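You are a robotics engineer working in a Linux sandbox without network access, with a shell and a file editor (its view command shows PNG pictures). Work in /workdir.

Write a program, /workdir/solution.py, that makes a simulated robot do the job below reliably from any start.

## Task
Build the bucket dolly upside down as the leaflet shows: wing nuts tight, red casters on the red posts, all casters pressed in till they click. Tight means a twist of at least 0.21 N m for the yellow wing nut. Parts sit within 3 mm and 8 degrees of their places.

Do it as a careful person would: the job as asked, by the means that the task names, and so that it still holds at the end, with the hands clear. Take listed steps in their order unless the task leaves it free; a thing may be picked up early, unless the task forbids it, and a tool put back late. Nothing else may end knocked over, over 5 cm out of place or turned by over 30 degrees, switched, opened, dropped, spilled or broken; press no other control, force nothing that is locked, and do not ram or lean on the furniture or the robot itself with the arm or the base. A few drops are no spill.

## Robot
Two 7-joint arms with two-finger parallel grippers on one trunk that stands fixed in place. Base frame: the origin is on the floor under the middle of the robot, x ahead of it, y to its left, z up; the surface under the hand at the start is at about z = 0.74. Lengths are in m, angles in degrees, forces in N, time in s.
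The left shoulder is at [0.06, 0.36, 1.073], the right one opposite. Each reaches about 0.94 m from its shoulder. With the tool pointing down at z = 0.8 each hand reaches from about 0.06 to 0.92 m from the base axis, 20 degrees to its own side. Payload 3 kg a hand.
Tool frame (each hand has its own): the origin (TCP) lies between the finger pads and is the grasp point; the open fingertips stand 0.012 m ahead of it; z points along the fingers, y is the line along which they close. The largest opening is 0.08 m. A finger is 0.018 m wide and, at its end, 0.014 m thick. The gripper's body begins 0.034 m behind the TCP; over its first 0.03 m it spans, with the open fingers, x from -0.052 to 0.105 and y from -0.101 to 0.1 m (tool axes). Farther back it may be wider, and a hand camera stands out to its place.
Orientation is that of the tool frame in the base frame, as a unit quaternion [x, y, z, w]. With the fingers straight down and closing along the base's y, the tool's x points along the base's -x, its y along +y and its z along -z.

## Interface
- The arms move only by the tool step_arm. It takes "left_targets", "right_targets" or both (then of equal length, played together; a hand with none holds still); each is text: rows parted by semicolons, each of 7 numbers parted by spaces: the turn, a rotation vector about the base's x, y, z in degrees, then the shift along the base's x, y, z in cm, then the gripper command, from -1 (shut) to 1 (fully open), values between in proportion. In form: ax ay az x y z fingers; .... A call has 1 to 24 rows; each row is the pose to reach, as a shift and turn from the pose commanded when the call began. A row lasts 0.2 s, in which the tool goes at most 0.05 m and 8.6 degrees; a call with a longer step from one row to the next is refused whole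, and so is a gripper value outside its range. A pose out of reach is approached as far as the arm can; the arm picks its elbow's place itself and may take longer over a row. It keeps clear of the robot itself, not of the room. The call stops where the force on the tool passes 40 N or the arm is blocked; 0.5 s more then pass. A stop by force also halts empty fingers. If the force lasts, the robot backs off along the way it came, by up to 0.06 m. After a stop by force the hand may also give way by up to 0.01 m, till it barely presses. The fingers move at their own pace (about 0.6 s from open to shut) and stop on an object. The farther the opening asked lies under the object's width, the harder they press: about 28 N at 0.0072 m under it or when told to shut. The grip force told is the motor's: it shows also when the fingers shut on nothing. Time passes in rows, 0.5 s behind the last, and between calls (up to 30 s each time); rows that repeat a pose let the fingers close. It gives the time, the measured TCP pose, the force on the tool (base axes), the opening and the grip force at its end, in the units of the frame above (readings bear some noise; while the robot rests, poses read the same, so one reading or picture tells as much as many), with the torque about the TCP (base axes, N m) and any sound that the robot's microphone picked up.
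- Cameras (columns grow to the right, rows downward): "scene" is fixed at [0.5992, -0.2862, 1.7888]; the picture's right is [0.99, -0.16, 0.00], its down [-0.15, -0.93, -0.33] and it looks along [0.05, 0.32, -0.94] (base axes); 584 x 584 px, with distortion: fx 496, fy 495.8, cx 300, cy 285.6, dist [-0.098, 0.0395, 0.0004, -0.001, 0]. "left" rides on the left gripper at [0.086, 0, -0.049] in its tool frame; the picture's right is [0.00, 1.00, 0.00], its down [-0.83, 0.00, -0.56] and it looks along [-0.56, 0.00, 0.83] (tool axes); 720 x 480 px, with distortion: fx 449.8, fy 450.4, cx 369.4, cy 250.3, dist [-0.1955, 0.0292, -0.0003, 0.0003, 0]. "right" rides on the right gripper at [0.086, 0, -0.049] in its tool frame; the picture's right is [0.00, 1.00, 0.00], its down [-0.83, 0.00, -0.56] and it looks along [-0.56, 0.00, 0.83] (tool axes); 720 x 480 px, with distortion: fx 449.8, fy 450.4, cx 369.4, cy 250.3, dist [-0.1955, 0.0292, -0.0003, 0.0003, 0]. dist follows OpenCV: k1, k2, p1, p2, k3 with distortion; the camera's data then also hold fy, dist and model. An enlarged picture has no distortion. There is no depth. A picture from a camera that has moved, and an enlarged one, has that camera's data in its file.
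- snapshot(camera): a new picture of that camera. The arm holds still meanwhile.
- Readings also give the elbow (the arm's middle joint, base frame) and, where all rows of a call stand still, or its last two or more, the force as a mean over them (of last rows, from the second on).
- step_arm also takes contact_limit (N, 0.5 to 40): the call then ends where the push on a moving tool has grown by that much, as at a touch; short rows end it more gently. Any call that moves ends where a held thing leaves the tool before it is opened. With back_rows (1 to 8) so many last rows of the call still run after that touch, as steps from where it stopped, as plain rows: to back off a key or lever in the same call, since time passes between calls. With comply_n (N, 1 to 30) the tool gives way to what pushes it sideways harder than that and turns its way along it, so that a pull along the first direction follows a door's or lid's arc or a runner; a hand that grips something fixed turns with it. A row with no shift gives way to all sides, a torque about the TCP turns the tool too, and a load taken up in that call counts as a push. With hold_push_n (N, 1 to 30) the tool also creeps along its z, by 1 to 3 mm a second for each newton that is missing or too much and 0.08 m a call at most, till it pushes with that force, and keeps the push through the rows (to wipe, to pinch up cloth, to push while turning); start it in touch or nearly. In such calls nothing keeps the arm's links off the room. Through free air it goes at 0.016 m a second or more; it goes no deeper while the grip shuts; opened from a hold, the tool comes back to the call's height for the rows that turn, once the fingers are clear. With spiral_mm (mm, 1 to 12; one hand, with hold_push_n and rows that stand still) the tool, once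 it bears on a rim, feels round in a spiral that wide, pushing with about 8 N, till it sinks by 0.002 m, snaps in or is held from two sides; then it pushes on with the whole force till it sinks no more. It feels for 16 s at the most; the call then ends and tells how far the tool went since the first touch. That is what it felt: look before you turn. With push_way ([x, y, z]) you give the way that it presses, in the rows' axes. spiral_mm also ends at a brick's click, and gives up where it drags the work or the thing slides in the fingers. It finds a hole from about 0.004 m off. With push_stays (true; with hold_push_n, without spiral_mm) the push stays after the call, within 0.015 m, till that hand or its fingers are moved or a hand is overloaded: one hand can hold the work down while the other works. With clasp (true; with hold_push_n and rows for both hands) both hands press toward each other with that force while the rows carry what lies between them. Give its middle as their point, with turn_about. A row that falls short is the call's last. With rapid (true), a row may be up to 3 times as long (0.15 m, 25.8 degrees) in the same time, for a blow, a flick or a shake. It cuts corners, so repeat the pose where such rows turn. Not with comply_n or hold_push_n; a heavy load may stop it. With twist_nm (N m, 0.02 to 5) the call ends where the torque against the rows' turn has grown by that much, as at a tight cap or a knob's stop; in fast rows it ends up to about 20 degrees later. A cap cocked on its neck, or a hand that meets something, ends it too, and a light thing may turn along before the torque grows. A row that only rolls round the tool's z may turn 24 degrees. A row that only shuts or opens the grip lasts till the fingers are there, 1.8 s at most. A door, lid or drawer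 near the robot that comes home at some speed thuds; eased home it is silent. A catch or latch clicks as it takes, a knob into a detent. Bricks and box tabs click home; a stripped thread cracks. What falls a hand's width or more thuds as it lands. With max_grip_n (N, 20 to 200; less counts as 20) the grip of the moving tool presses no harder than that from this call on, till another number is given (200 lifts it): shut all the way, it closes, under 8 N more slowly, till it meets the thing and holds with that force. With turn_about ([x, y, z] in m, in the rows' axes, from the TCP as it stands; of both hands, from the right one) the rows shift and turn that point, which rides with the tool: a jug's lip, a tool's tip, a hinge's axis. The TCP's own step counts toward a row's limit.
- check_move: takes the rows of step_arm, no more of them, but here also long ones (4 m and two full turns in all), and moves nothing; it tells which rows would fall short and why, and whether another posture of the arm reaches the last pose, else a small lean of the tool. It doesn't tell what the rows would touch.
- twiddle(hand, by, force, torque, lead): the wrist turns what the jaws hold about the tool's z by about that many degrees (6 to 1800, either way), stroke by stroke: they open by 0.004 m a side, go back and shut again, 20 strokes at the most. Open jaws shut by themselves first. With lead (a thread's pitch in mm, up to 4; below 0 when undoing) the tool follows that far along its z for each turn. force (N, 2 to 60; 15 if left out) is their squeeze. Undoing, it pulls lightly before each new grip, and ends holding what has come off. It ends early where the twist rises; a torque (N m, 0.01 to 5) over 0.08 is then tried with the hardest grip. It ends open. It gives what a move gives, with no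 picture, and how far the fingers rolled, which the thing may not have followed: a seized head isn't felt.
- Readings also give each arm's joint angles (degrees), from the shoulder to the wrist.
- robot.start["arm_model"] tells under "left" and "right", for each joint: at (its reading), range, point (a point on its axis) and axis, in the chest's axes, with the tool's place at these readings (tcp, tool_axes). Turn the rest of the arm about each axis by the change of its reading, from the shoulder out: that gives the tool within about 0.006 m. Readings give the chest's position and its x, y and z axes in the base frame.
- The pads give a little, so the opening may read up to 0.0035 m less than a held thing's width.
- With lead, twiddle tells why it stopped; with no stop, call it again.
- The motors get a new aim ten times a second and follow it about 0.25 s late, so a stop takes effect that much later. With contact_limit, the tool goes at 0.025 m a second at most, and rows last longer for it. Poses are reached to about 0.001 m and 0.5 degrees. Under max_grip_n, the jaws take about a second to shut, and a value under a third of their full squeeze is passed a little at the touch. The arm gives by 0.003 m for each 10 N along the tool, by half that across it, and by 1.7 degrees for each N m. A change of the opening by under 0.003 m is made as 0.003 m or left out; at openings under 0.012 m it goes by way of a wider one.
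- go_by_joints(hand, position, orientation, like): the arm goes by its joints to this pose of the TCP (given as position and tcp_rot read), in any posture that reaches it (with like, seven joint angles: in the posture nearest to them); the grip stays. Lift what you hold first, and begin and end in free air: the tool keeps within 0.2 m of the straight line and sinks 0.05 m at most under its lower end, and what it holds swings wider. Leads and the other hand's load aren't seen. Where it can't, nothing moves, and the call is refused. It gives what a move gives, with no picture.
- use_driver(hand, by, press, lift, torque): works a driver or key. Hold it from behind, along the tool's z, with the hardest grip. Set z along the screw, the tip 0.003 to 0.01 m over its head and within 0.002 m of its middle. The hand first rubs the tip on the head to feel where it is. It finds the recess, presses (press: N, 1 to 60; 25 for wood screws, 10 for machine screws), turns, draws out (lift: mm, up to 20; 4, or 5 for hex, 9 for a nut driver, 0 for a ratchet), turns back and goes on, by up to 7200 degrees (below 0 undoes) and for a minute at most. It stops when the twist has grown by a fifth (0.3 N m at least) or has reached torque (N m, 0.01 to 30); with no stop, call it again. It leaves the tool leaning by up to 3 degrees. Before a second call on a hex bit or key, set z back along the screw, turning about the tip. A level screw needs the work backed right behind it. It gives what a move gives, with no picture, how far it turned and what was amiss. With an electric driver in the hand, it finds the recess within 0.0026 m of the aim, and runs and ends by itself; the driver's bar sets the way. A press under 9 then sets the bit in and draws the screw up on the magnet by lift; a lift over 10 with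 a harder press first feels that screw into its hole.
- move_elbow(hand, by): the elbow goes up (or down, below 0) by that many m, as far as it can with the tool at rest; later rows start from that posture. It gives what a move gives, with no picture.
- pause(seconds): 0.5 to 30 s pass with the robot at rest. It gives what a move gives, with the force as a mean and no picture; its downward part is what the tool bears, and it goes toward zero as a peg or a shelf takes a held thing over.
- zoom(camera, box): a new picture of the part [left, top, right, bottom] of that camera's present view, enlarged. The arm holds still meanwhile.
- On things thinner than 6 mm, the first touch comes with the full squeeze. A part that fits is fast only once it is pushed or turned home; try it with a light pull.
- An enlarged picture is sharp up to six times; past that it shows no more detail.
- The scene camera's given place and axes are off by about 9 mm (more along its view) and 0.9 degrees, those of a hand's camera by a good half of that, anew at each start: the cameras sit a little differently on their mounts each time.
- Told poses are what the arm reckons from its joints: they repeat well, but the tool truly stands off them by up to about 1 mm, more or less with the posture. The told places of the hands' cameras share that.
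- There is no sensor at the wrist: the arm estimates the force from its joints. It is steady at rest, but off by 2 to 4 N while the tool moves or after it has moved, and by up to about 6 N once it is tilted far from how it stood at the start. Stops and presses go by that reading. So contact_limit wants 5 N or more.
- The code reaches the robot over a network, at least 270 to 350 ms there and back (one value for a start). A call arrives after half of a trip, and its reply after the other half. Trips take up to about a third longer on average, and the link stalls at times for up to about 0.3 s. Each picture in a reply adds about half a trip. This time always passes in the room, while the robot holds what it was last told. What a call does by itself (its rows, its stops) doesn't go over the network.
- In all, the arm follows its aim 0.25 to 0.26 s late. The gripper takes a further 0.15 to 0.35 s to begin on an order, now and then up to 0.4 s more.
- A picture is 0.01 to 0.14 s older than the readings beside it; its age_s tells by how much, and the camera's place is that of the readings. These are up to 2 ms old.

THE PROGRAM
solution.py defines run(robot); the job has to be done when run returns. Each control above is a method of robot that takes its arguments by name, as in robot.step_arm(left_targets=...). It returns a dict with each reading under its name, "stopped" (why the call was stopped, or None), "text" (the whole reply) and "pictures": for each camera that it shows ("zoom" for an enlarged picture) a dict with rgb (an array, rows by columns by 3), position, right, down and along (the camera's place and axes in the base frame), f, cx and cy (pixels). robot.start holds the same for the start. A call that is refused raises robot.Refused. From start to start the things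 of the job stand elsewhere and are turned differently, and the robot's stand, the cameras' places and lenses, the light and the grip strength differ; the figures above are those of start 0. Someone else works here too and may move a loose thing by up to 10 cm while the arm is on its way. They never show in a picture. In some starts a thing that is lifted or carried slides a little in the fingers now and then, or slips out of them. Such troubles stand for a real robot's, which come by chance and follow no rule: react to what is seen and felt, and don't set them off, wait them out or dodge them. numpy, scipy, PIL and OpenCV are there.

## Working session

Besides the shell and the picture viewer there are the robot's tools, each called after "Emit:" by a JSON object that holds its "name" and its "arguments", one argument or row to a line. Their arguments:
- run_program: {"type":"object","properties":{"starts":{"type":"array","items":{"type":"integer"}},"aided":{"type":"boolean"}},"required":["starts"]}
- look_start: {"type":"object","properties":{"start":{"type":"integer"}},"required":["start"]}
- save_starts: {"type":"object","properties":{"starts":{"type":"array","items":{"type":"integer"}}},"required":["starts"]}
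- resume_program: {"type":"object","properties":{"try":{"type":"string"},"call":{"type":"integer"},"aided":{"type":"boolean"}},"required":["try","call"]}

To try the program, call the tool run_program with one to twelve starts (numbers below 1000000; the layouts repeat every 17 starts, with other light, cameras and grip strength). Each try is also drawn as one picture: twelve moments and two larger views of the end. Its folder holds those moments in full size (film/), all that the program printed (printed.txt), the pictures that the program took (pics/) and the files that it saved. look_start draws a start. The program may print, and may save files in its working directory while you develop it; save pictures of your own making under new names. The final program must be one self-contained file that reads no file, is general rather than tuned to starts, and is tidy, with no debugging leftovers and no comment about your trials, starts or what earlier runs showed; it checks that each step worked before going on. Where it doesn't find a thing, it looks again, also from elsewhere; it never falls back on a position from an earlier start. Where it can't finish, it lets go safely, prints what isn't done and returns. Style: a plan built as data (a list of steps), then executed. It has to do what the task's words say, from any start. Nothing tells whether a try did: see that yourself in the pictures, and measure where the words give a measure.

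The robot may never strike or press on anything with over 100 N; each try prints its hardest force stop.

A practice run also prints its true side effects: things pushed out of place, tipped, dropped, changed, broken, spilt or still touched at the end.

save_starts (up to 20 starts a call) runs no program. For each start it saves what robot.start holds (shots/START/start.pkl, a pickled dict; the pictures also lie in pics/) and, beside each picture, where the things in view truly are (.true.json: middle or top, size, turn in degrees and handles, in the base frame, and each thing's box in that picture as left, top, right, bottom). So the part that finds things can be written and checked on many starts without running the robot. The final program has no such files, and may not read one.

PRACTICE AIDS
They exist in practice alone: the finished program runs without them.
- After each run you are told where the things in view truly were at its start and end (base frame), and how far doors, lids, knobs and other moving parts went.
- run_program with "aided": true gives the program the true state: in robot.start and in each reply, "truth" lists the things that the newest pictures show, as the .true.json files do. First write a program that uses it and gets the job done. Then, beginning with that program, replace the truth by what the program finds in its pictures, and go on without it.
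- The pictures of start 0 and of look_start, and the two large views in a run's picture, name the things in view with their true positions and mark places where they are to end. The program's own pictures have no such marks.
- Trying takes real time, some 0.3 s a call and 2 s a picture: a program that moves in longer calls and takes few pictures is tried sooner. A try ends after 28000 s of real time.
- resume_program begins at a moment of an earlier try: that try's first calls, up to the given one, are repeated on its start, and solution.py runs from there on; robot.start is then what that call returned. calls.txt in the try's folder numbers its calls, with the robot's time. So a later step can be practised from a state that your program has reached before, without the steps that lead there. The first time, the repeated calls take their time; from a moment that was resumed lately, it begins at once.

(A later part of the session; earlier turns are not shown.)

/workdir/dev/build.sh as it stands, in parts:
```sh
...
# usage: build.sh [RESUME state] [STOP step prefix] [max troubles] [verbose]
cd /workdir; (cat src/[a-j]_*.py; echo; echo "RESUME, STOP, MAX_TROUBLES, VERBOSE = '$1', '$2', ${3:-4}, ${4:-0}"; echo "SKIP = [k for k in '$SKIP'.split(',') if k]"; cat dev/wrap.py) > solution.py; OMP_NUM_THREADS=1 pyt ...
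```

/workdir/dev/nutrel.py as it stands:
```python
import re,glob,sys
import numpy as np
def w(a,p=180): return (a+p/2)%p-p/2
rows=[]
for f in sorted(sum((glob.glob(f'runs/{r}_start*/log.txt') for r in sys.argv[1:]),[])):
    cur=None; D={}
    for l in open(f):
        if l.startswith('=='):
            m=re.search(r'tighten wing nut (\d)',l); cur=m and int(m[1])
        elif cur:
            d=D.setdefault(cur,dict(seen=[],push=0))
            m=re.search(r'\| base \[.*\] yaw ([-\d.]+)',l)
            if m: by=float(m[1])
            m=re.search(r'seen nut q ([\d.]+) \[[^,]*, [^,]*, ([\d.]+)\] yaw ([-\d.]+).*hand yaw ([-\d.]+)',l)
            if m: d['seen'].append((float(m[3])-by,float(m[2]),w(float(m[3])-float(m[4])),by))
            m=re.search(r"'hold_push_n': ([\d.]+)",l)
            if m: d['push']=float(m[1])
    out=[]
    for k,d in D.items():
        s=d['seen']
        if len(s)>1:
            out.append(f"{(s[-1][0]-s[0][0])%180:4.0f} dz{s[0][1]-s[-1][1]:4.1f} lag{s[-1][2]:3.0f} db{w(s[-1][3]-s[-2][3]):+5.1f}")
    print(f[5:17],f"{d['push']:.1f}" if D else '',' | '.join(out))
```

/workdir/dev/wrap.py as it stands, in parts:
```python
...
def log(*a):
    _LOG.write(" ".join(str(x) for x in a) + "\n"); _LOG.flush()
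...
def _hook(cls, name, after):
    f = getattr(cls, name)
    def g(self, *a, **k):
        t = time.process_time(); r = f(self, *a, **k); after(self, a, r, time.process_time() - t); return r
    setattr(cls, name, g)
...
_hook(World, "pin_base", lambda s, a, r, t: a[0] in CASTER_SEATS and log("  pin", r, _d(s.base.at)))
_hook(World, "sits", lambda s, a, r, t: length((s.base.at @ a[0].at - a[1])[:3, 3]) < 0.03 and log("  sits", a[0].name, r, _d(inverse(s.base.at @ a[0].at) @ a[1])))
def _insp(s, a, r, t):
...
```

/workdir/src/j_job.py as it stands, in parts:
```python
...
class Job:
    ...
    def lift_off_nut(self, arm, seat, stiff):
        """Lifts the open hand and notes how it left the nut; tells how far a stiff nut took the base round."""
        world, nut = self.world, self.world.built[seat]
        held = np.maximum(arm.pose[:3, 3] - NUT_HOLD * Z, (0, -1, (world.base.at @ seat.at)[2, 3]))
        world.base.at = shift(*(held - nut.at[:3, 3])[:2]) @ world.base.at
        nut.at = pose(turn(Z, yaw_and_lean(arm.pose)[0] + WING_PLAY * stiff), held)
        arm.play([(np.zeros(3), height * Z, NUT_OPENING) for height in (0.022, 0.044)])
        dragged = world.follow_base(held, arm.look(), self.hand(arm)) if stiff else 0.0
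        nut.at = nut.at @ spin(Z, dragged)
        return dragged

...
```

```bash
cd /workdir && python - <<'EOF'
s=open('dev/wrap.py').read()
if 'follow_base' not in s:
    s=s.replace('_hook(World, "sits"','_hook(World, "follow_base", lambda s, a, r, t: log("  dragged", round(r, 1)))\n_hook(World, "sits"')
    open('dev/wrap.py','w').write(s)
EOF
SKIP=bring dev/build.sh "" "drop the sockets" 12; sed -n '/def wrench_nut/,/doesn.t get tight/p' src/j_job.py
```

```text
built
    def wrench_nut(arm, degrees, snug):
        """Turns the held nut while pressing the base to the table; tells whether its twist rose.

        A snug nut slips in the fingers till its wings meet them, and is then drawn on by its wings."""
        push = dict(hold_push_n=float(np.clip(0.6 * arm.squeeze, 17, 21)))
        arm.play([STILL] * 4, **push)
        stiff = snug or arm.play(arm.roll_steps(0, -degrees, 0, rate=12), twist_nm=0.3, **push)
        if stiff:
            onward, twist = (WING_PLAY + DRAW_UP, 0.6) if snug else (14, 0.5)
            arm.play(arm.roll_steps(0, -onward, 0, rate=3), twist_nm=twist, **push)
        arm.grip(NUT_OPENING)
        return stiff

    def lift_off_nut(self, arm, seat, stiff):
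        """Lifts the open hand and notes how it left the nut; tells how far a stiff nut took the base round."""
        world, nut = self.world, self.world.built[seat]
        held = np.maximum(arm.pose[:3, 3] - NUT_HOLD * Z, (0, -1, (world.base.at @ seat.at)[2, 3]))
        world.base.at = shift(*(held - nut.at[:3, 3])[:2]) @ world.base.at
        nut.at = pose(turn(Z, yaw_and_lean(arm.pose)[0] + WING_PLAY * stiff), held)
        arm.play([(np.zeros(3), height * Z, NUT_OPENING) for height in (0.022, 0.044)])
        dragged = world.follow_base(held, arm.look(), self.hand(arm)) if stiff else 0.0
        nut.at = nut.at @ spin(Z, dragged)
        return dragged

    def tighten(self, seats):
        """Screws a wing nut down till it slips in the fingers, then on till it has gained a further angle or drags the base."""
        world, seat = self.world, seats[0]
        nut = self.seated(seat)
        arm, low, high = self.planner.turning_room(nut, nut.at[:3, 3] + NUT_HOLD * Z, NUT_OPENING)
        middle, stiff, snug_at, dragged = (low + high) / 2, False, None, 0.0
        start = high - (high - heading(nut.at[:3, 0])) % 180
        self.travel(arm, pose(pointing(start), nut.at[:3, 3] + (NUT_HOLD + 0.04) * Z), NUT_OPENING)
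        for _ in range(20):
            self.inspect(arm, nut)
            gap = nut.on_base[2, 3] - seat.at[2, 3]
            if gap > 4 * MM and not world.sits(seat, nut.at):
                world.forget(nut)
                world.loose.append(Thing("nut", nut.at))
                raise Trouble(f"{seat.name} isn't on its stud")
            yaw, wings = middle + wrapped(yaw_and_lean(arm.pose)[0] - middle), heading(nut.at[:3, 0])
            snug = gap < 1.5 * MM and stiff and 18 < wrapped(wings - yaw, 180) < 55
            if not snug or snug_at is None:
                snug_at = wings if snug else None
            if snug and (dragged > 2.5 or wrapped(snug_at - wings, 180) > 0.6 * DRAW_UP):
                self.done.add(seat)
                return
            start = high - (high - wings) % 180
            self.over_nut(arm, nut, yaw, start)
            if gap < SURE_GAP + PITCH / 2:
                stiff = self.wrench_nut(arm, min(start - low - 10, 270), snug)
            elif start - 180 < low:
                self.spin_nut(arm, start - low - 10, 1)
            else:
                self.spin_nut(arm, 180, int(min((gap - SURE_GAP) / (PITCH / 2), 6)))
            dragged = self.lift_off_nut(arm, seat, stiff)
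        raise Trouble(f"{seat.name} doesn't get tight")
```

Emit:
{"name": "run_program", "arguments": {
  "starts": [249,250,251,252,253,254,255,256,257,258]
}}

```text
start 249: the program ran to its end; ended at 803 s after 330 calls; force stops 0; side effects: none; picture: runs/041_start249/film.png
truly, at the start (base frame, m): dolly base middle [0.661, -0.097, 0.773], turned -179.0 degrees; three-armed brace middle [0.81, 0.17, 0.755], turned -90.0 degrees; white caster socket middle [0.87, 0.286, 0.756], turned 50.0 degrees; white caster socket middle [0.651, 0.219, 0.76], turned -151.0 degrees; white caster socket middle [0.6, 0.12, 0.76], turned -90.0 degrees; white caster socket middle [0.751, 0.274, 0.756], turned 1.0 degrees; white caster socket middle [0.561, 0.209, 0.756], turned -89.0 degrees; yellow wing nut middle [0.7, 0.28, 0.749], turned 107.0 degrees; yellow wing nut middle [0.581, 0.285, 0.749], turned 26.0 degrees; yellow wing nut middle [0.705, 0.12, 0.753], turned 0.0 degrees; grey caster middle [0.595, -0.354, 0.791], turned -88.0 degrees; red caster middle [0.675, -0.325, 0.76], turned -174.0 degrees; grey caster middle [0.746, -0.436, 0.756], turned -147.0 degrees; grey caster middle [0.822, -0.374, 0.759], turned 70.0 degrees; red caster middle [0.893, -0.399, 0.756], turned 118.0 degrees; teal caster tray middle [0.723, -0.347, 0.757], turned -88.0 degrees
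truly, at the end (base frame, m): dolly base middle [0.702, -0.105, 0.773], turned 171.0 degrees; three-armed brace middle [0.701, -0.107, 0.787], turned 170.0 degrees; white caster socket middle [0.87, 0.286, 0.756], turned 50.0 degrees; white caster socket middle [0.651, 0.219, 0.76], turned -151.0 degrees; white caster socket middle [0.6, 0.12, 0.76], turned -90.0 degrees; white caster socket middle [0.751, 0.274, 0.756], turned 1.0 degrees; white caster socket middle [0.561, 0.209, 0.756], turned -89.0 degrees; yellow wing nut middle [0.758, -0.072, 0.791], turned 56.0 degrees; yellow wing nut middle [0.659, -0.056, 0.791], turned -25.0 degrees; yellow wing nut middle [0.694, -0.15, 0.791], turned -58.0 degrees; grey caster middle [0.595, -0.354, 0.791], turned -88.0 degrees; red caster middle [0.675, -0.325, 0.76], turned -174.0 degrees; grey caster middle [0.746, -0.436, 0.756], turned -147.0 degrees; grey caster middle [0.822, -0.374, 0.759], turned 70.0 degrees; red caster middle [0.893, -0.399, 0.756], turned 118.0 degrees; grey socket tray middle [0.73, 0.17, 0.748], turned -90.0 degrees
tighten wing nut 2: the left arm fell short

start 250: the program ran to its end; ended at 852 s after 346 calls; force stops 1, the hardest at 40 N; side effects: none; picture: runs/041_start250/film.png
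truly, at the start (base frame, m): dolly base middle [0.742, -0.144, 0.773], turned -88.0 degrees; three-armed brace middle [0.825, 0.104, 0.755], turned -85.0 degrees; white caster socket middle [0.559, 0.178, 0.756], turned 127.0 degrees; white caster socket middle [0.83, 0.237, 0.756], turned 148.0 degrees; white caster socket middle [0.6, 0.07, 0.76], turned -90.0 degrees; white caster socket middle [0.616, 0.235, 0.756], turned 109.0 degrees; white caster socket middle [0.62, 0.137, 0.76], turned 39.0 degrees; yellow wing nut middle [0.731, 0.119, 0.753], turned -13.0 degrees; yellow wing nut middle [0.558, 0.109, 0.749], turned -96.0 degrees; yellow wing nut middle [0.705, 0.07, 0.753], turned 0.0 degrees; grey caster middle [0.598, -0.392, 0.791], turned -90.0 degrees; red caster middle [0.753, -0.364, 0.762], turned 160.0 degrees; grey caster middle [0.821, -0.495, 0.756], turned -177.0 degrees; grey caster middle [0.903, -0.451, 0.76], turned 170.0 degrees; red caster middle [0.855, -0.348, 0.762], turned 81.0 degrees; grey socket tray middle [0.73, 0.119, 0.748], turned -90.0 degrees
truly, at the end (base frame, m): dolly base middle [0.731, -0.14, 0.773], turned -99.0 degrees; three-armed brace middle [0.709, -0.15, 0.787], turned 141.0 degrees; white caster socket middle [0.559, 0.178, 0.756], turned 127.0 degrees; white caster socket middle [0.83, 0.237, 0.756], turned 148.0 degrees; white caster socket middle [0.6, 0.07, 0.76], turned -90.0 degrees; white caster socket middle [0.616, 0.235, 0.756], turned 109.0 degrees; white caster socket middle [0.62, 0.137, 0.76], turned 39.0 degrees; yellow wing nut middle [0.698, -0.083, 0.791], turned -74.0 degrees; yellow wing nut middle [0.776, -0.147, 0.791], turned -164.0 degrees; yellow wing nut middle [0.682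, -0.183, 0.791], turned -49.0 degrees; grey caster middle [0.598, -0.392, 0.791], turned -90.0 degrees; red caster middle [0.753, -0.364, 0.762], turned 160.0 degrees; grey caster middle [0.821, -0.495, 0.756], turned -177.0 degrees; grey caster middle [0.903, -0.451, 0.76], turned 170.0 degrees; red caster middle [0.855, -0.348, 0.762], turned 81.0 degrees; teal caster tray middle [0.726, -0.389, 0.757], turned -90.0 degrees
lay the brace over the studs: the brace isn't where it was

start 251: the program ran to its end; ended at 798 s after 324 calls; force stops 0; side effects: none; picture: runs/041_start251/film.png
truly, at the start (base frame, m): dolly base middle [0.788, -0.074, 0.773], turned 90.0 degrees; three-armed brace middle [0.81, 0.22, 0.755], turned -90.0 degrees; white caster socket middle [0.584, 0.21, 0.76], turned 86.0 degrees; white caster socket middle [0.732, 0.315, 0.756], turned 127.0 degrees; white caster socket middle [0.6, 0.17, 0.76], turned -90.0 degrees; white caster socket middle [0.653, 0.317, 0.756], turned 136.0 degrees; white caster socket middle [0.68, 0.228, 0.76], turned 133.0 degrees; yellow wing nut middle [0.778, 0.317, 0.749], turned 170.0 degrees; yellow wing nut middle [0.604, 0.323, 0.749], turned -115.0 degrees; yellow wing nut middle [0.705, 0.17, 0.753], turned 0.0 degrees; grey caster middle [0.602, -0.298, 0.791], turned -90.0 degrees; red caster middle [0.664, -0.37, 0.757], turned 68.0 degrees; grey caster middle [0.755, -0.389, 0.758], turned 170.0 degrees; grey caster middle [0.799, -0.289, 0.791], turned 165.0 degrees; red caster middle [0.858, -0.298, 0.791], turned -90.0 degrees; teal caster tray middle [0.73, -0.295, 0.757], turned -90.0 degrees
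truly, at the end (base frame, m): dolly base middle [0.679, -0.023, 0.773], turned 80.0 degrees; three-armed brace middle [0.678, -0.024, 0.787], turned 80.0 degrees; white caster socket middle [0.732, 0.315, 0.756], turned 127.0 degrees; white caster socket middle [0.653, 0.317, 0.756], turned 136.0 degrees; yellow wing nut middle [0.712, -0.08, 0.791], turned 116.0 degrees; yellow wing nut middle [0.635, -0.016, 0.791], turned -165.0 degrees; yellow wing nut middle [0.729, 0.019, 0.791], turned -56.0 degrees; grey caster middle [0.602, -0.298, 0.791], turned -90.0 degrees; red caster middle [0.664, -0.37, 0.757], turned 68.0 degrees; grey caster middle [0.755, -0.389, 0.758], turned 170.0 degrees; grey caster middle [0.799, -0.289, 0.791], turned 165.0 degrees; red caster middle [0.858, -0.298, 0.791], turned -90.0 degrees; grey socket tray middle [0.73, 0.22, 0.748], turned -90.0 degrees; teal caster tray middle [0.73, -0.295, 0.757], turned -90.0 degrees; dolly leaflet middle [1.059, -0.122, 0.873], turned -95.0 degrees

start 252: the program ran to its end; ended at 769 s after 300 calls; force stops 0; side effects: none; picture: runs/041_start252/film.png
truly, at the start (base frame, m): dolly base middle [0.814, -0.093, 0.773], turned -91.0 degrees; three-armed brace middle [0.86, 0.17, 0.755], turned -90.0 degrees; white caster socket middle [0.737, 0.265, 0.756], turned 149.0 degrees; white caster socket middle [0.65, 0.17, 0.76], turned -90.0 degrees; white caster socket middle [0.65, 0.12, 0.76], turned -90.0 degrees; white caster socket middle [0.693, 0.156, 0.76], turned 179.0 degrees; white caster socket middle [0.797, 0.264, 0.756], turned -140.0 degrees; yellow wing nut middle [0.657, 0.289, 0.749], turned 57.0 degrees; yellow wing nut middle [0.755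, 0.17, 0.753], turned 0.0 degrees; yellow wing nut middle [0.755, 0.12, 0.753], turned 0.0 degrees; grey caster middle [0.652, -0.348, 0.791], turned -90.0 degrees; red caster middle [0.813, -0.378, 0.77], turned 5.0 degrees; grey caster middle [0.815, -0.414, 0.759], turned 70.0 degrees; grey caster middle [0.946, -0.269, 0.755], turned 26.0 degrees; red caster middle [0.846, -0.303, 0.766], turned -154.0 degrees; teal caster tray middle [0.78, -0.345, 0.757], turned -90.0 degrees
truly, at the end (base frame, m): dolly base middle [0.736, -0.141, 0.773], turned -97.0 degrees; three-armed brace middle [0.738, -0.141, 0.787], turned -97.0 degrees; white caster socket middle [0.737, 0.265, 0.756], turned 149.0 degrees; white caster socket middle [0.65, 0.17, 0.76], turned -90.0 degrees; white caster socket middle [0.65, 0.12, 0.76], turned -90.0 degrees; white caster socket middle [0.693, 0.156, 0.76], turned 179.0 degrees; white caster socket middle [0.797, 0.264, 0.756], turned -140.0 degrees; yellow wing nut middle [0.78, -0.147, 0.791], turned -73.0 degrees; yellow wing nut middle [0.7, -0.086, 0.791], turned -44.0 degrees; yellow wing nut middle [0.688, -0.186, 0.791], turned 105.0 degrees; grey caster middle [0.652, -0.348, 0.791], turned -90.0 degrees; red caster middle [0.813, -0.378, 0.77], turned 5.0 degrees; grey caster middle [0.815, -0.414, 0.759], turned 70.0 degrees; grey caster middle [0.946, -0.269, 0.755], turned 26.0 degrees; red caster middle [0.846, -0.303, 0.766], turned -154.0 degrees; teal caster tray middle [0.78, -0.345, 0.757], turned -90.0 degrees

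start 253: the program ran to its end; ended at 776 s after 334 calls; force stops 1, the hardest at 40 N; side effects: none; picture: runs/041_start253/film.png
truly, at the start (base frame, m): dolly base middle [0.748, -0.021, 0.773], turned -89.0 degrees; three-armed brace middle [0.81, 0.27, 0.755], turned -90.0 degrees; white caster socket middle [0.647, 0.368, 0.756], turned 34.0 degrees; white caster socket middle [0.572, 0.369, 0.756], turned -8.0 degrees; white caster socket middle [0.6, 0.22, 0.76], turned -90.0 degrees; white caster socket middle [0.657, 0.301, 0.76], turned -25.0 degrees; white caster socket middle [0.718, 0.389, 0.756], turned -107.0 degrees; yellow wing nut middle [0.799, 0.385, 0.749], turned -104.0 degrees; yellow wing nut middle [0.72, 0.301, 0.753], turned -30.0 degrees; yellow wing nut middle [0.705, 0.22, 0.753], turned 0.0 degrees; grey caster middle [0.602, -0.248, 0.791], turned -90.0 degrees; red caster middle [0.666, -0.248, 0.791], turned -90.0 degrees; grey caster middle [0.755, -0.329, 0.755], turned -41.0 degrees; grey caster middle [0.794, -0.248, 0.791], turned -90.0 degrees; red caster middle [0.899, -0.298, 0.763], turned 154.0 degrees; grey socket tray middle [0.73, 0.27, 0.748], turned -90.0 degrees
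truly, at the end (base frame, m): dolly base middle [0.689, -0.085, 0.773], turned -101.0 degrees; three-armed brace middle [0.691, -0.085, 0.787], turned -101.0 degrees; white caster socket middle [0.647, 0.368, 0.756], turned 34.0 degrees; white caster socket middle [0.572, 0.369, 0.756], turned -8.0 degrees; white caster socket middle [0.6, 0.22, 0.76], turned -90.0 degrees; white caster socket middle [0.657, 0.301, 0.76], turned -25.0 degrees; white caster socket middle [0.718, 0.389, 0.756], turned -107.0 degrees; yellow wing nut middle [0.638, -0.126, 0.791], turned -170.0 degrees; yellow wing nut middle [0.658, -0.028, 0.791], turned -89.0 degrees; yellow wing nut middle [0.733, -0.094, 0.791], turned -87.0 degrees; grey caster middle [0.602, -0.26, 0.791], turned -88.0 degrees; red caster middle [0.666, -0.258, 0.791], turned -87.0 degrees; grey caster middle [0.756, -0.336, 0.755], turned -44.0 degrees; grey caster middle [0.794, -0.254, 0.791], turned -88.0 degrees; red caster middle [0.902, -0.3, 0.762], turned 158.0 degrees; teal caster tray middle [0.73, -0.253, 0.757], turned -88.0 degrees

start 254: the program ran to its end; ended at 973 s after 419 calls; force stops 0; side effects: none; picture: runs/041_start254/film.png
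truly, at the start (base frame, m): dolly base middle [0.754, -0.058, 0.773], turned -90.0 degrees; three-armed brace middle [0.809, 0.22, 0.755], turned -90.0 degrees; white caster socket middle [0.83, 0.337, 0.756], turned -1.0 degrees; white caster socket middle [0.6, 0.22, 0.76], turned -90.0 degrees; white caster socket middle [0.6, 0.17, 0.76], turned -90.0 degrees; white caster socket middle [0.629, 0.273, 0.76], turned -23.0 degrees; white caster socket middle [0.585, 0.283, 0.76], turned -102.0 degrees; yellow wing nut middle [0.72, 0.29, 0.753], turned -48.0 degrees; yellow wing nut middle [0.641, 0.317, 0.749], turned -14.0 degrees; yellow wing nut middle [0.705, 0.17, 0.753], turned 0.0 degrees; grey caster middle [0.602, -0.298, 0.791], turned -90.0 degrees; red caster middle [0.693, -0.288, 0.76], turned 159.0 degrees; grey caster middle [0.676, -0.381, 0.756], turned -19.0 degrees; grey caster middle [0.794, -0.298, 0.791], turned -90.0 degrees; red caster middle [0.876, -0.271, 0.766], turned -177.0 degrees; grey socket tray middle [0.73, 0.22, 0.748], turned -90.0 degrees
truly, at the end (base frame, m): dolly base middle [0.731, -0.077, 0.773], turned -101.0 degrees; three-armed brace middle [0.733, -0.078, 0.787], turned -101.0 degrees; white caster socket middle [0.83, 0.337, 0.756], turned -1.0 degrees; white caster socket middle [0.6, 0.22, 0.76], turned -90.0 degrees; white caster socket middle [0.6, 0.17, 0.76], turned -90.0 degrees; white caster socket middle [0.629, 0.273, 0.76], turned -23.0 degrees; white caster socket middle [0.585, 0.283, 0.76], turned -102.0 degrees; yellow wing nut middle [0.681, -0.119, 0.791], turned -115.0 degrees; yellow wing nut middle [0.776, -0.086, 0.791], turned -61.0 degrees; yellow wing nut middle [0.7, -0.02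, 0.791], turned -121.0 degrees; grey caster middle [0.602, -0.298, 0.791], turned -90.0 degrees; red caster middle [0.693, -0.288, 0.76], turned 159.0 degrees; grey caster middle [0.676, -0.381, 0.756], turned -19.0 degrees; grey caster middle [0.794, -0.298, 0.791], turned -90.0 degrees; red caster middle [0.876, -0.271, 0.766], turned -177.0 degrees; teal caster tray middle [0.73, -0.295, 0.757], turned -90.0 degrees
tighten wing nut 1: the left arm fell short
get clear: the left hand was held up

start 255: the program ran to its end; ended at 820 s after 349 calls; force stops 0; side effects: none; picture: runs/041_start255/film.png
truly, at the start (base frame, m): dolly base middle [0.737, -0.006, 0.773], turned 3.0 degrees; three-armed brace middle [0.81, 0.27, 0.755], turned -90.0 degrees; white caster socket middle [0.847, 0.375, 0.756], turned -90.0 degrees; white caster socket middle [0.69, 0.387, 0.756], turned 63.0 degrees; white caster socket middle [0.6, 0.22, 0.76], turned -90.0 degrees; white caster socket middle [0.617, 0.269, 0.76], turned 17.0 degrees; white caster socket middle [0.556, 0.254, 0.756], turned 74.0 degrees; yellow wing nut middle [0.575, 0.385, 0.749], turned -83.0 degrees; yellow wing nut middle [0.743, 0.384, 0.749], turned 135.0 degrees; yellow wing nut middle [0.705, 0.22, 0.753], turned 0.0 degrees; grey caster middle [0.602, -0.248, 0.791], turned -90.0 degrees; red caster middle [0.806, -0.344, 0.756], turned 5.0 degrees; grey caster middle [0.726, -0.271, 0.759], turned 46.0 degrees; grey caster middle [0.834, -0.248, 0.76], turned 0.0 degrees; red caster middle [0.917, -0.274, 0.756], turned -45.0 degrees; teal caster tray middle [0.73, -0.245, 0.757], turned -90.0 degrees
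truly, at the end (base frame, m): dolly base middle [0.701, 0.017, 0.773], turned -6.0 degrees; three-armed brace middle [0.712, -0.005, 0.787], turned -127.0 degrees; white caster socket middle [0.847, 0.375, 0.756], turned -90.0 degrees; white caster socket middle [0.69, 0.387, 0.756], turned 63.0 degrees; white caster socket middle [0.6, 0.22, 0.76], turned -90.0 degrees; white caster socket middle [0.617, 0.269, 0.76], turned 17.0 degrees; white caster socket middle [0.556, 0.254, 0.756], turned 74.0 degrees; yellow wing nut middle [0.647, -0.019, 0.791], turned -131.0 degrees; yellow wing nut middle [0.706, 0.062, 0.791], turned 79.0 degrees; yellow wing nut middle [0.747, -0.03, 0.791], turned -47.0 degrees; grey caster middle [0.602, -0.248, 0.791], turned -90.0 degrees; red caster middle [0.806, -0.344, 0.756], turned 5.0 degrees; grey caster middle [0.726, -0.271, 0.759], turned 46.0 degrees; grey caster middle [0.834, -0.248, 0.76], turned 0.0 degrees; red caster middle [0.917, -0.274, 0.756], turned -45.0 degrees; teal caster tray middle [0.73, -0.245, 0.757], turned -90.0 degrees

start 256: the program ran to its end; ended at 796 s after 315 calls; force stops 0; side effects: none; picture: runs/041_start256/film.png
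truly, at the start (base frame, m): dolly base middle [0.686, -0.046, 0.773], turned -92.0 degrees; three-armed brace middle [0.824, 0.21, 0.755], turned -92.0 degrees; white caster socket middle [0.757, 0.338, 0.756], turned 113.0 degrees; white caster socket middle [0.601, 0.267, 0.76], turned -158.0 degrees; white caster socket middle [0.613, 0.168, 0.76], turned -92.0 degrees; white caster socket middle [0.562, 0.335, 0.756], turned -92.0 degrees; white caster socket middle [0.622, 0.338, 0.756], turned 16.0 degrees; yellow wing nut middle [0.726, 0.287, 0.753], turned 0.0 degrees; yellow wing nut middle [0.735, 0.242, 0.753], turned -167.0 degrees; yellow wing nut middle [0.718, 0.164, 0.753], turned -2.0 degrees; grey caster middle [0.603, -0.295, 0.791], turned -93.0 degrees; red caster middle [0.708, -0.38, 0.756], turned -144.0 degrees; grey caster middle [0.731, -0.303, 0.791], turned -93.0 degrees; grey caster middle [0.795, -0.306, 0.791], turned -93.0 degrees; red caster middle [0.858, -0.31, 0.791], turned -93.0 degrees; teal caster tray middle [0.731, -0.3, 0.757], turned -93.0 degrees
truly, at the end (base frame, m): dolly base middle [0.694, -0.067, 0.773], turned -97.0 degrees; three-armed brace middle [0.696, -0.067, 0.787], turned -97.0 degrees; white caster socket middle [0.757, 0.338, 0.756], turned 113.0 degrees; white caster socket middle [0.601, 0.267, 0.76], turned -158.0 degrees; white caster socket middle [0.613, 0.168, 0.76], turned -92.0 degrees; white caster socket middle [0.562, 0.335, 0.756], turned -92.0 degrees; white caster socket middle [0.622, 0.338, 0.756], turned 16.0 degrees; yellow wing nut middle [0.738, -0.072, 0.791], turned -54.0 degrees; yellow wing nut middle [0.658, -0.012, 0.791], turned 148.0 degrees; yellow wing nut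 middle [0.646, -0.112, 0.791], turned -45.0 degrees; grey caster middle [0.603, -0.295, 0.791], turned -93.0 degrees; red caster middle [0.708, -0.38, 0.756], turned -144.0 degrees; grey caster middle [0.731, -0.303, 0.791], turned -93.0 degrees; grey caster middle [0.795, -0.306, 0.791], turned -93.0 degrees; red caster middle [0.858, -0.31, 0.791], turned -93.0 degrees; teal caster tray middle [0.731, -0.3, 0.757], turned -93.0 degrees
set the wing nuts on the studs: the nut isn't where it was

start 257: the program ran to its end; ended at 829 s after 321 calls; force stops 0; side effects: none; picture: runs/041_start257/film.png
truly, at the start (base frame, m): dolly base middle [0.793, -0.103, 0.773], turned -96.0 degrees; three-armed brace middle [0.86, 0.17, 0.755], turned -90.0 degrees; white caster socket middle [0.65, 0.22, 0.76], turned -90.0 degrees; white caster socket middle [0.65, 0.17, 0.76], turned -90.0 degrees; white caster socket middle [0.65, 0.12, 0.76], turned -90.0 degrees; white caster socket middle [0.764, 0.183, 0.76], turned 41.0 degrees; white caster socket middle [0.702, 0.151, 0.76], turned -99.0 degrees; yellow wing nut middle [0.697, 0.286, 0.749], turned 32.0 degrees; yellow wing nut middle [0.793, 0.284, 0.749], turned 134.0 degrees; yellow wing nut middle [0.755, 0.12, 0.753], turned 0.0 degrees; grey caster middle [0.648, -0.345, 0.791], turned -94.0 degrees; red caster middle [0.725, -0.432, 0.757], turned -168.0 degrees; grey caster middle [0.726, -0.362, 0.76], turned 78.0 degrees; grey caster middle [0.841, -0.392, 0.761], turned -110.0 degrees; red caster middle [0.951, -0.325, 0.76], turned 165.0 degrees; teal caster tray middle [0.776, -0.351, 0.757], turned -94.0 degrees
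truly, at the end (base frame, m): dolly base middle [0.736, -0.154, 0.773], turned -103.0 degrees; three-armed brace middle [0.738, -0.153, 0.787], turned -103.0 degrees; white caster socket middle [0.65, 0.22, 0.76], turned -90.0 degrees; white caster socket middle [0.65, 0.17, 0.76], turned -90.0 degrees; white caster socket middle [0.65, 0.12, 0.76], turned -90.0 degrees; white caster socket middle [0.764, 0.183, 0.76], turned 41.0 degrees; white caster socket middle [0.702, 0.151, 0.76], turned -99.0 degrees; yellow wing nut middle [0.78, -0.165, 0.791], turned 61.0 degrees; yellow wing nut middle [0.707, -0.096, 0.791], turned 75.0 degrees; yellow wing nut middle [0.684, -0.193, 0.791], turned 67.0 degrees; grey caster middle [0.648, -0.345, 0.791], turned -94.0 degrees; red caster middle [0.725, -0.432, 0.757], turned -168.0 degrees; grey caster middle [0.726, -0.362, 0.76], turned 78.0 degrees; grey caster middle [0.841, -0.392, 0.761], turned -110.0 degrees; red caster middle [0.951, -0.325, 0.76], turned 165.0 degrees; teal caster tray middle [0.776, -0.351, 0.757], turned -94.0 degrees

start 258: the program ran to its end; ended at 1150 s after 419 calls; force stops 0; side effects: none; picture: runs/041_start258/film.png
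truly, at the start (base frame, m): dolly base middle [0.71, -0.149, 0.773], turned 177.0 degrees; three-armed brace middle [0.81, 0.12, 0.755], turned -90.0 degrees; white caster socket middle [0.661, 0.234, 0.756], turned -171.0 degrees; white caster socket middle [0.715, 0.114, 0.76], turned 139.0 degrees; white caster socket middle [0.6, 0.07, 0.76], turned -90.0 degrees; white caster socket middle [0.65, 0.17, 0.76], turned -90.0 degrees; white caster socket middle [0.642, 0.087, 0.76], turned -104.0 degrees; yellow wing nut middle [0.584, 0.132, 0.753], turned 67.0 degrees; yellow wing nut middle [0.727, 0.237, 0.749], turned -40.0 degrees; yellow wing nut middle [0.705, 0.07, 0.753], turned 0.0 degrees; grey caster middle [0.602, -0.398, 0.791], turned -90.0 degrees; red caster middle [0.811, -0.497, 0.756], turned 116.0 degrees; grey caster middle [0.729, -0.426, 0.76], turned -114.0 degrees; grey caster middle [0.794, -0.398, 0.791], turned -90.0 degrees; red caster middle [0.858, -0.398, 0.791], turned -90.0 degrees; grey socket tray middle [0.73, 0.12, 0.748], turned -90.0 degrees
truly, at the end (base frame, m): dolly base middle [0.725, -0.138, 0.773], turned 170.0 degrees; three-armed brace middle [0.725, -0.14, 0.787], turned 170.0 degrees; white caster socket middle [0.661, 0.234, 0.756], turned -171.0 degrees; white caster socket middle [0.715, 0.114, 0.76], turned 139.0 degrees; white caster socket middle [0.6, 0.07, 0.76], turned -90.0 degrees; white caster socket middle [0.65, 0.17, 0.76], turned -90.0 degrees; white caster socket middle [0.642, 0.087, 0.76], turned -104.0 degrees; yellow wing nut middle [0.717, -0.182, 0.791], turned -51.0 degrees; yellow wing nut middle [0.782, -0.105, 0.791], turned -168.0 degrees; yellow wing nut middle [0.683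, -0.087, 0.791], turned -49.0 degrees; grey caster middle [0.602, -0.398, 0.791], turned -90.0 degrees; red caster middle [0.811, -0.497, 0.756], turned 116.0 degrees; grey caster middle [0.729, -0.426, 0.76], turned -114.0 degrees; grey caster middle [0.794, -0.398, 0.791], turned -90.0 degrees; red caster middle [0.858, -0.398, 0.791], turned -90.0 degrees; grey socket tray middle [0.73, 0.12, 0.748], turned -90.0 degrees
set the wing nuts on the studs: the nut isn't where it was
set the wing nuts on the studs: the nut isn't in the fingers as meant
set the wing nuts on the studs: the nut isn't where it was
set the wing nuts on the studs: the nut isn't where it was
set the wing nuts on the studs: the nut doesn't go into its place
set the wing nuts on the studs: the nut doesn't go into its place
set the wing nuts on the studs: the nut doesn't go into its place
set the wing nuts on the studs: the nut doesn't go into its place
set the wing nuts on the studs: the nut doesn't go into its place
```

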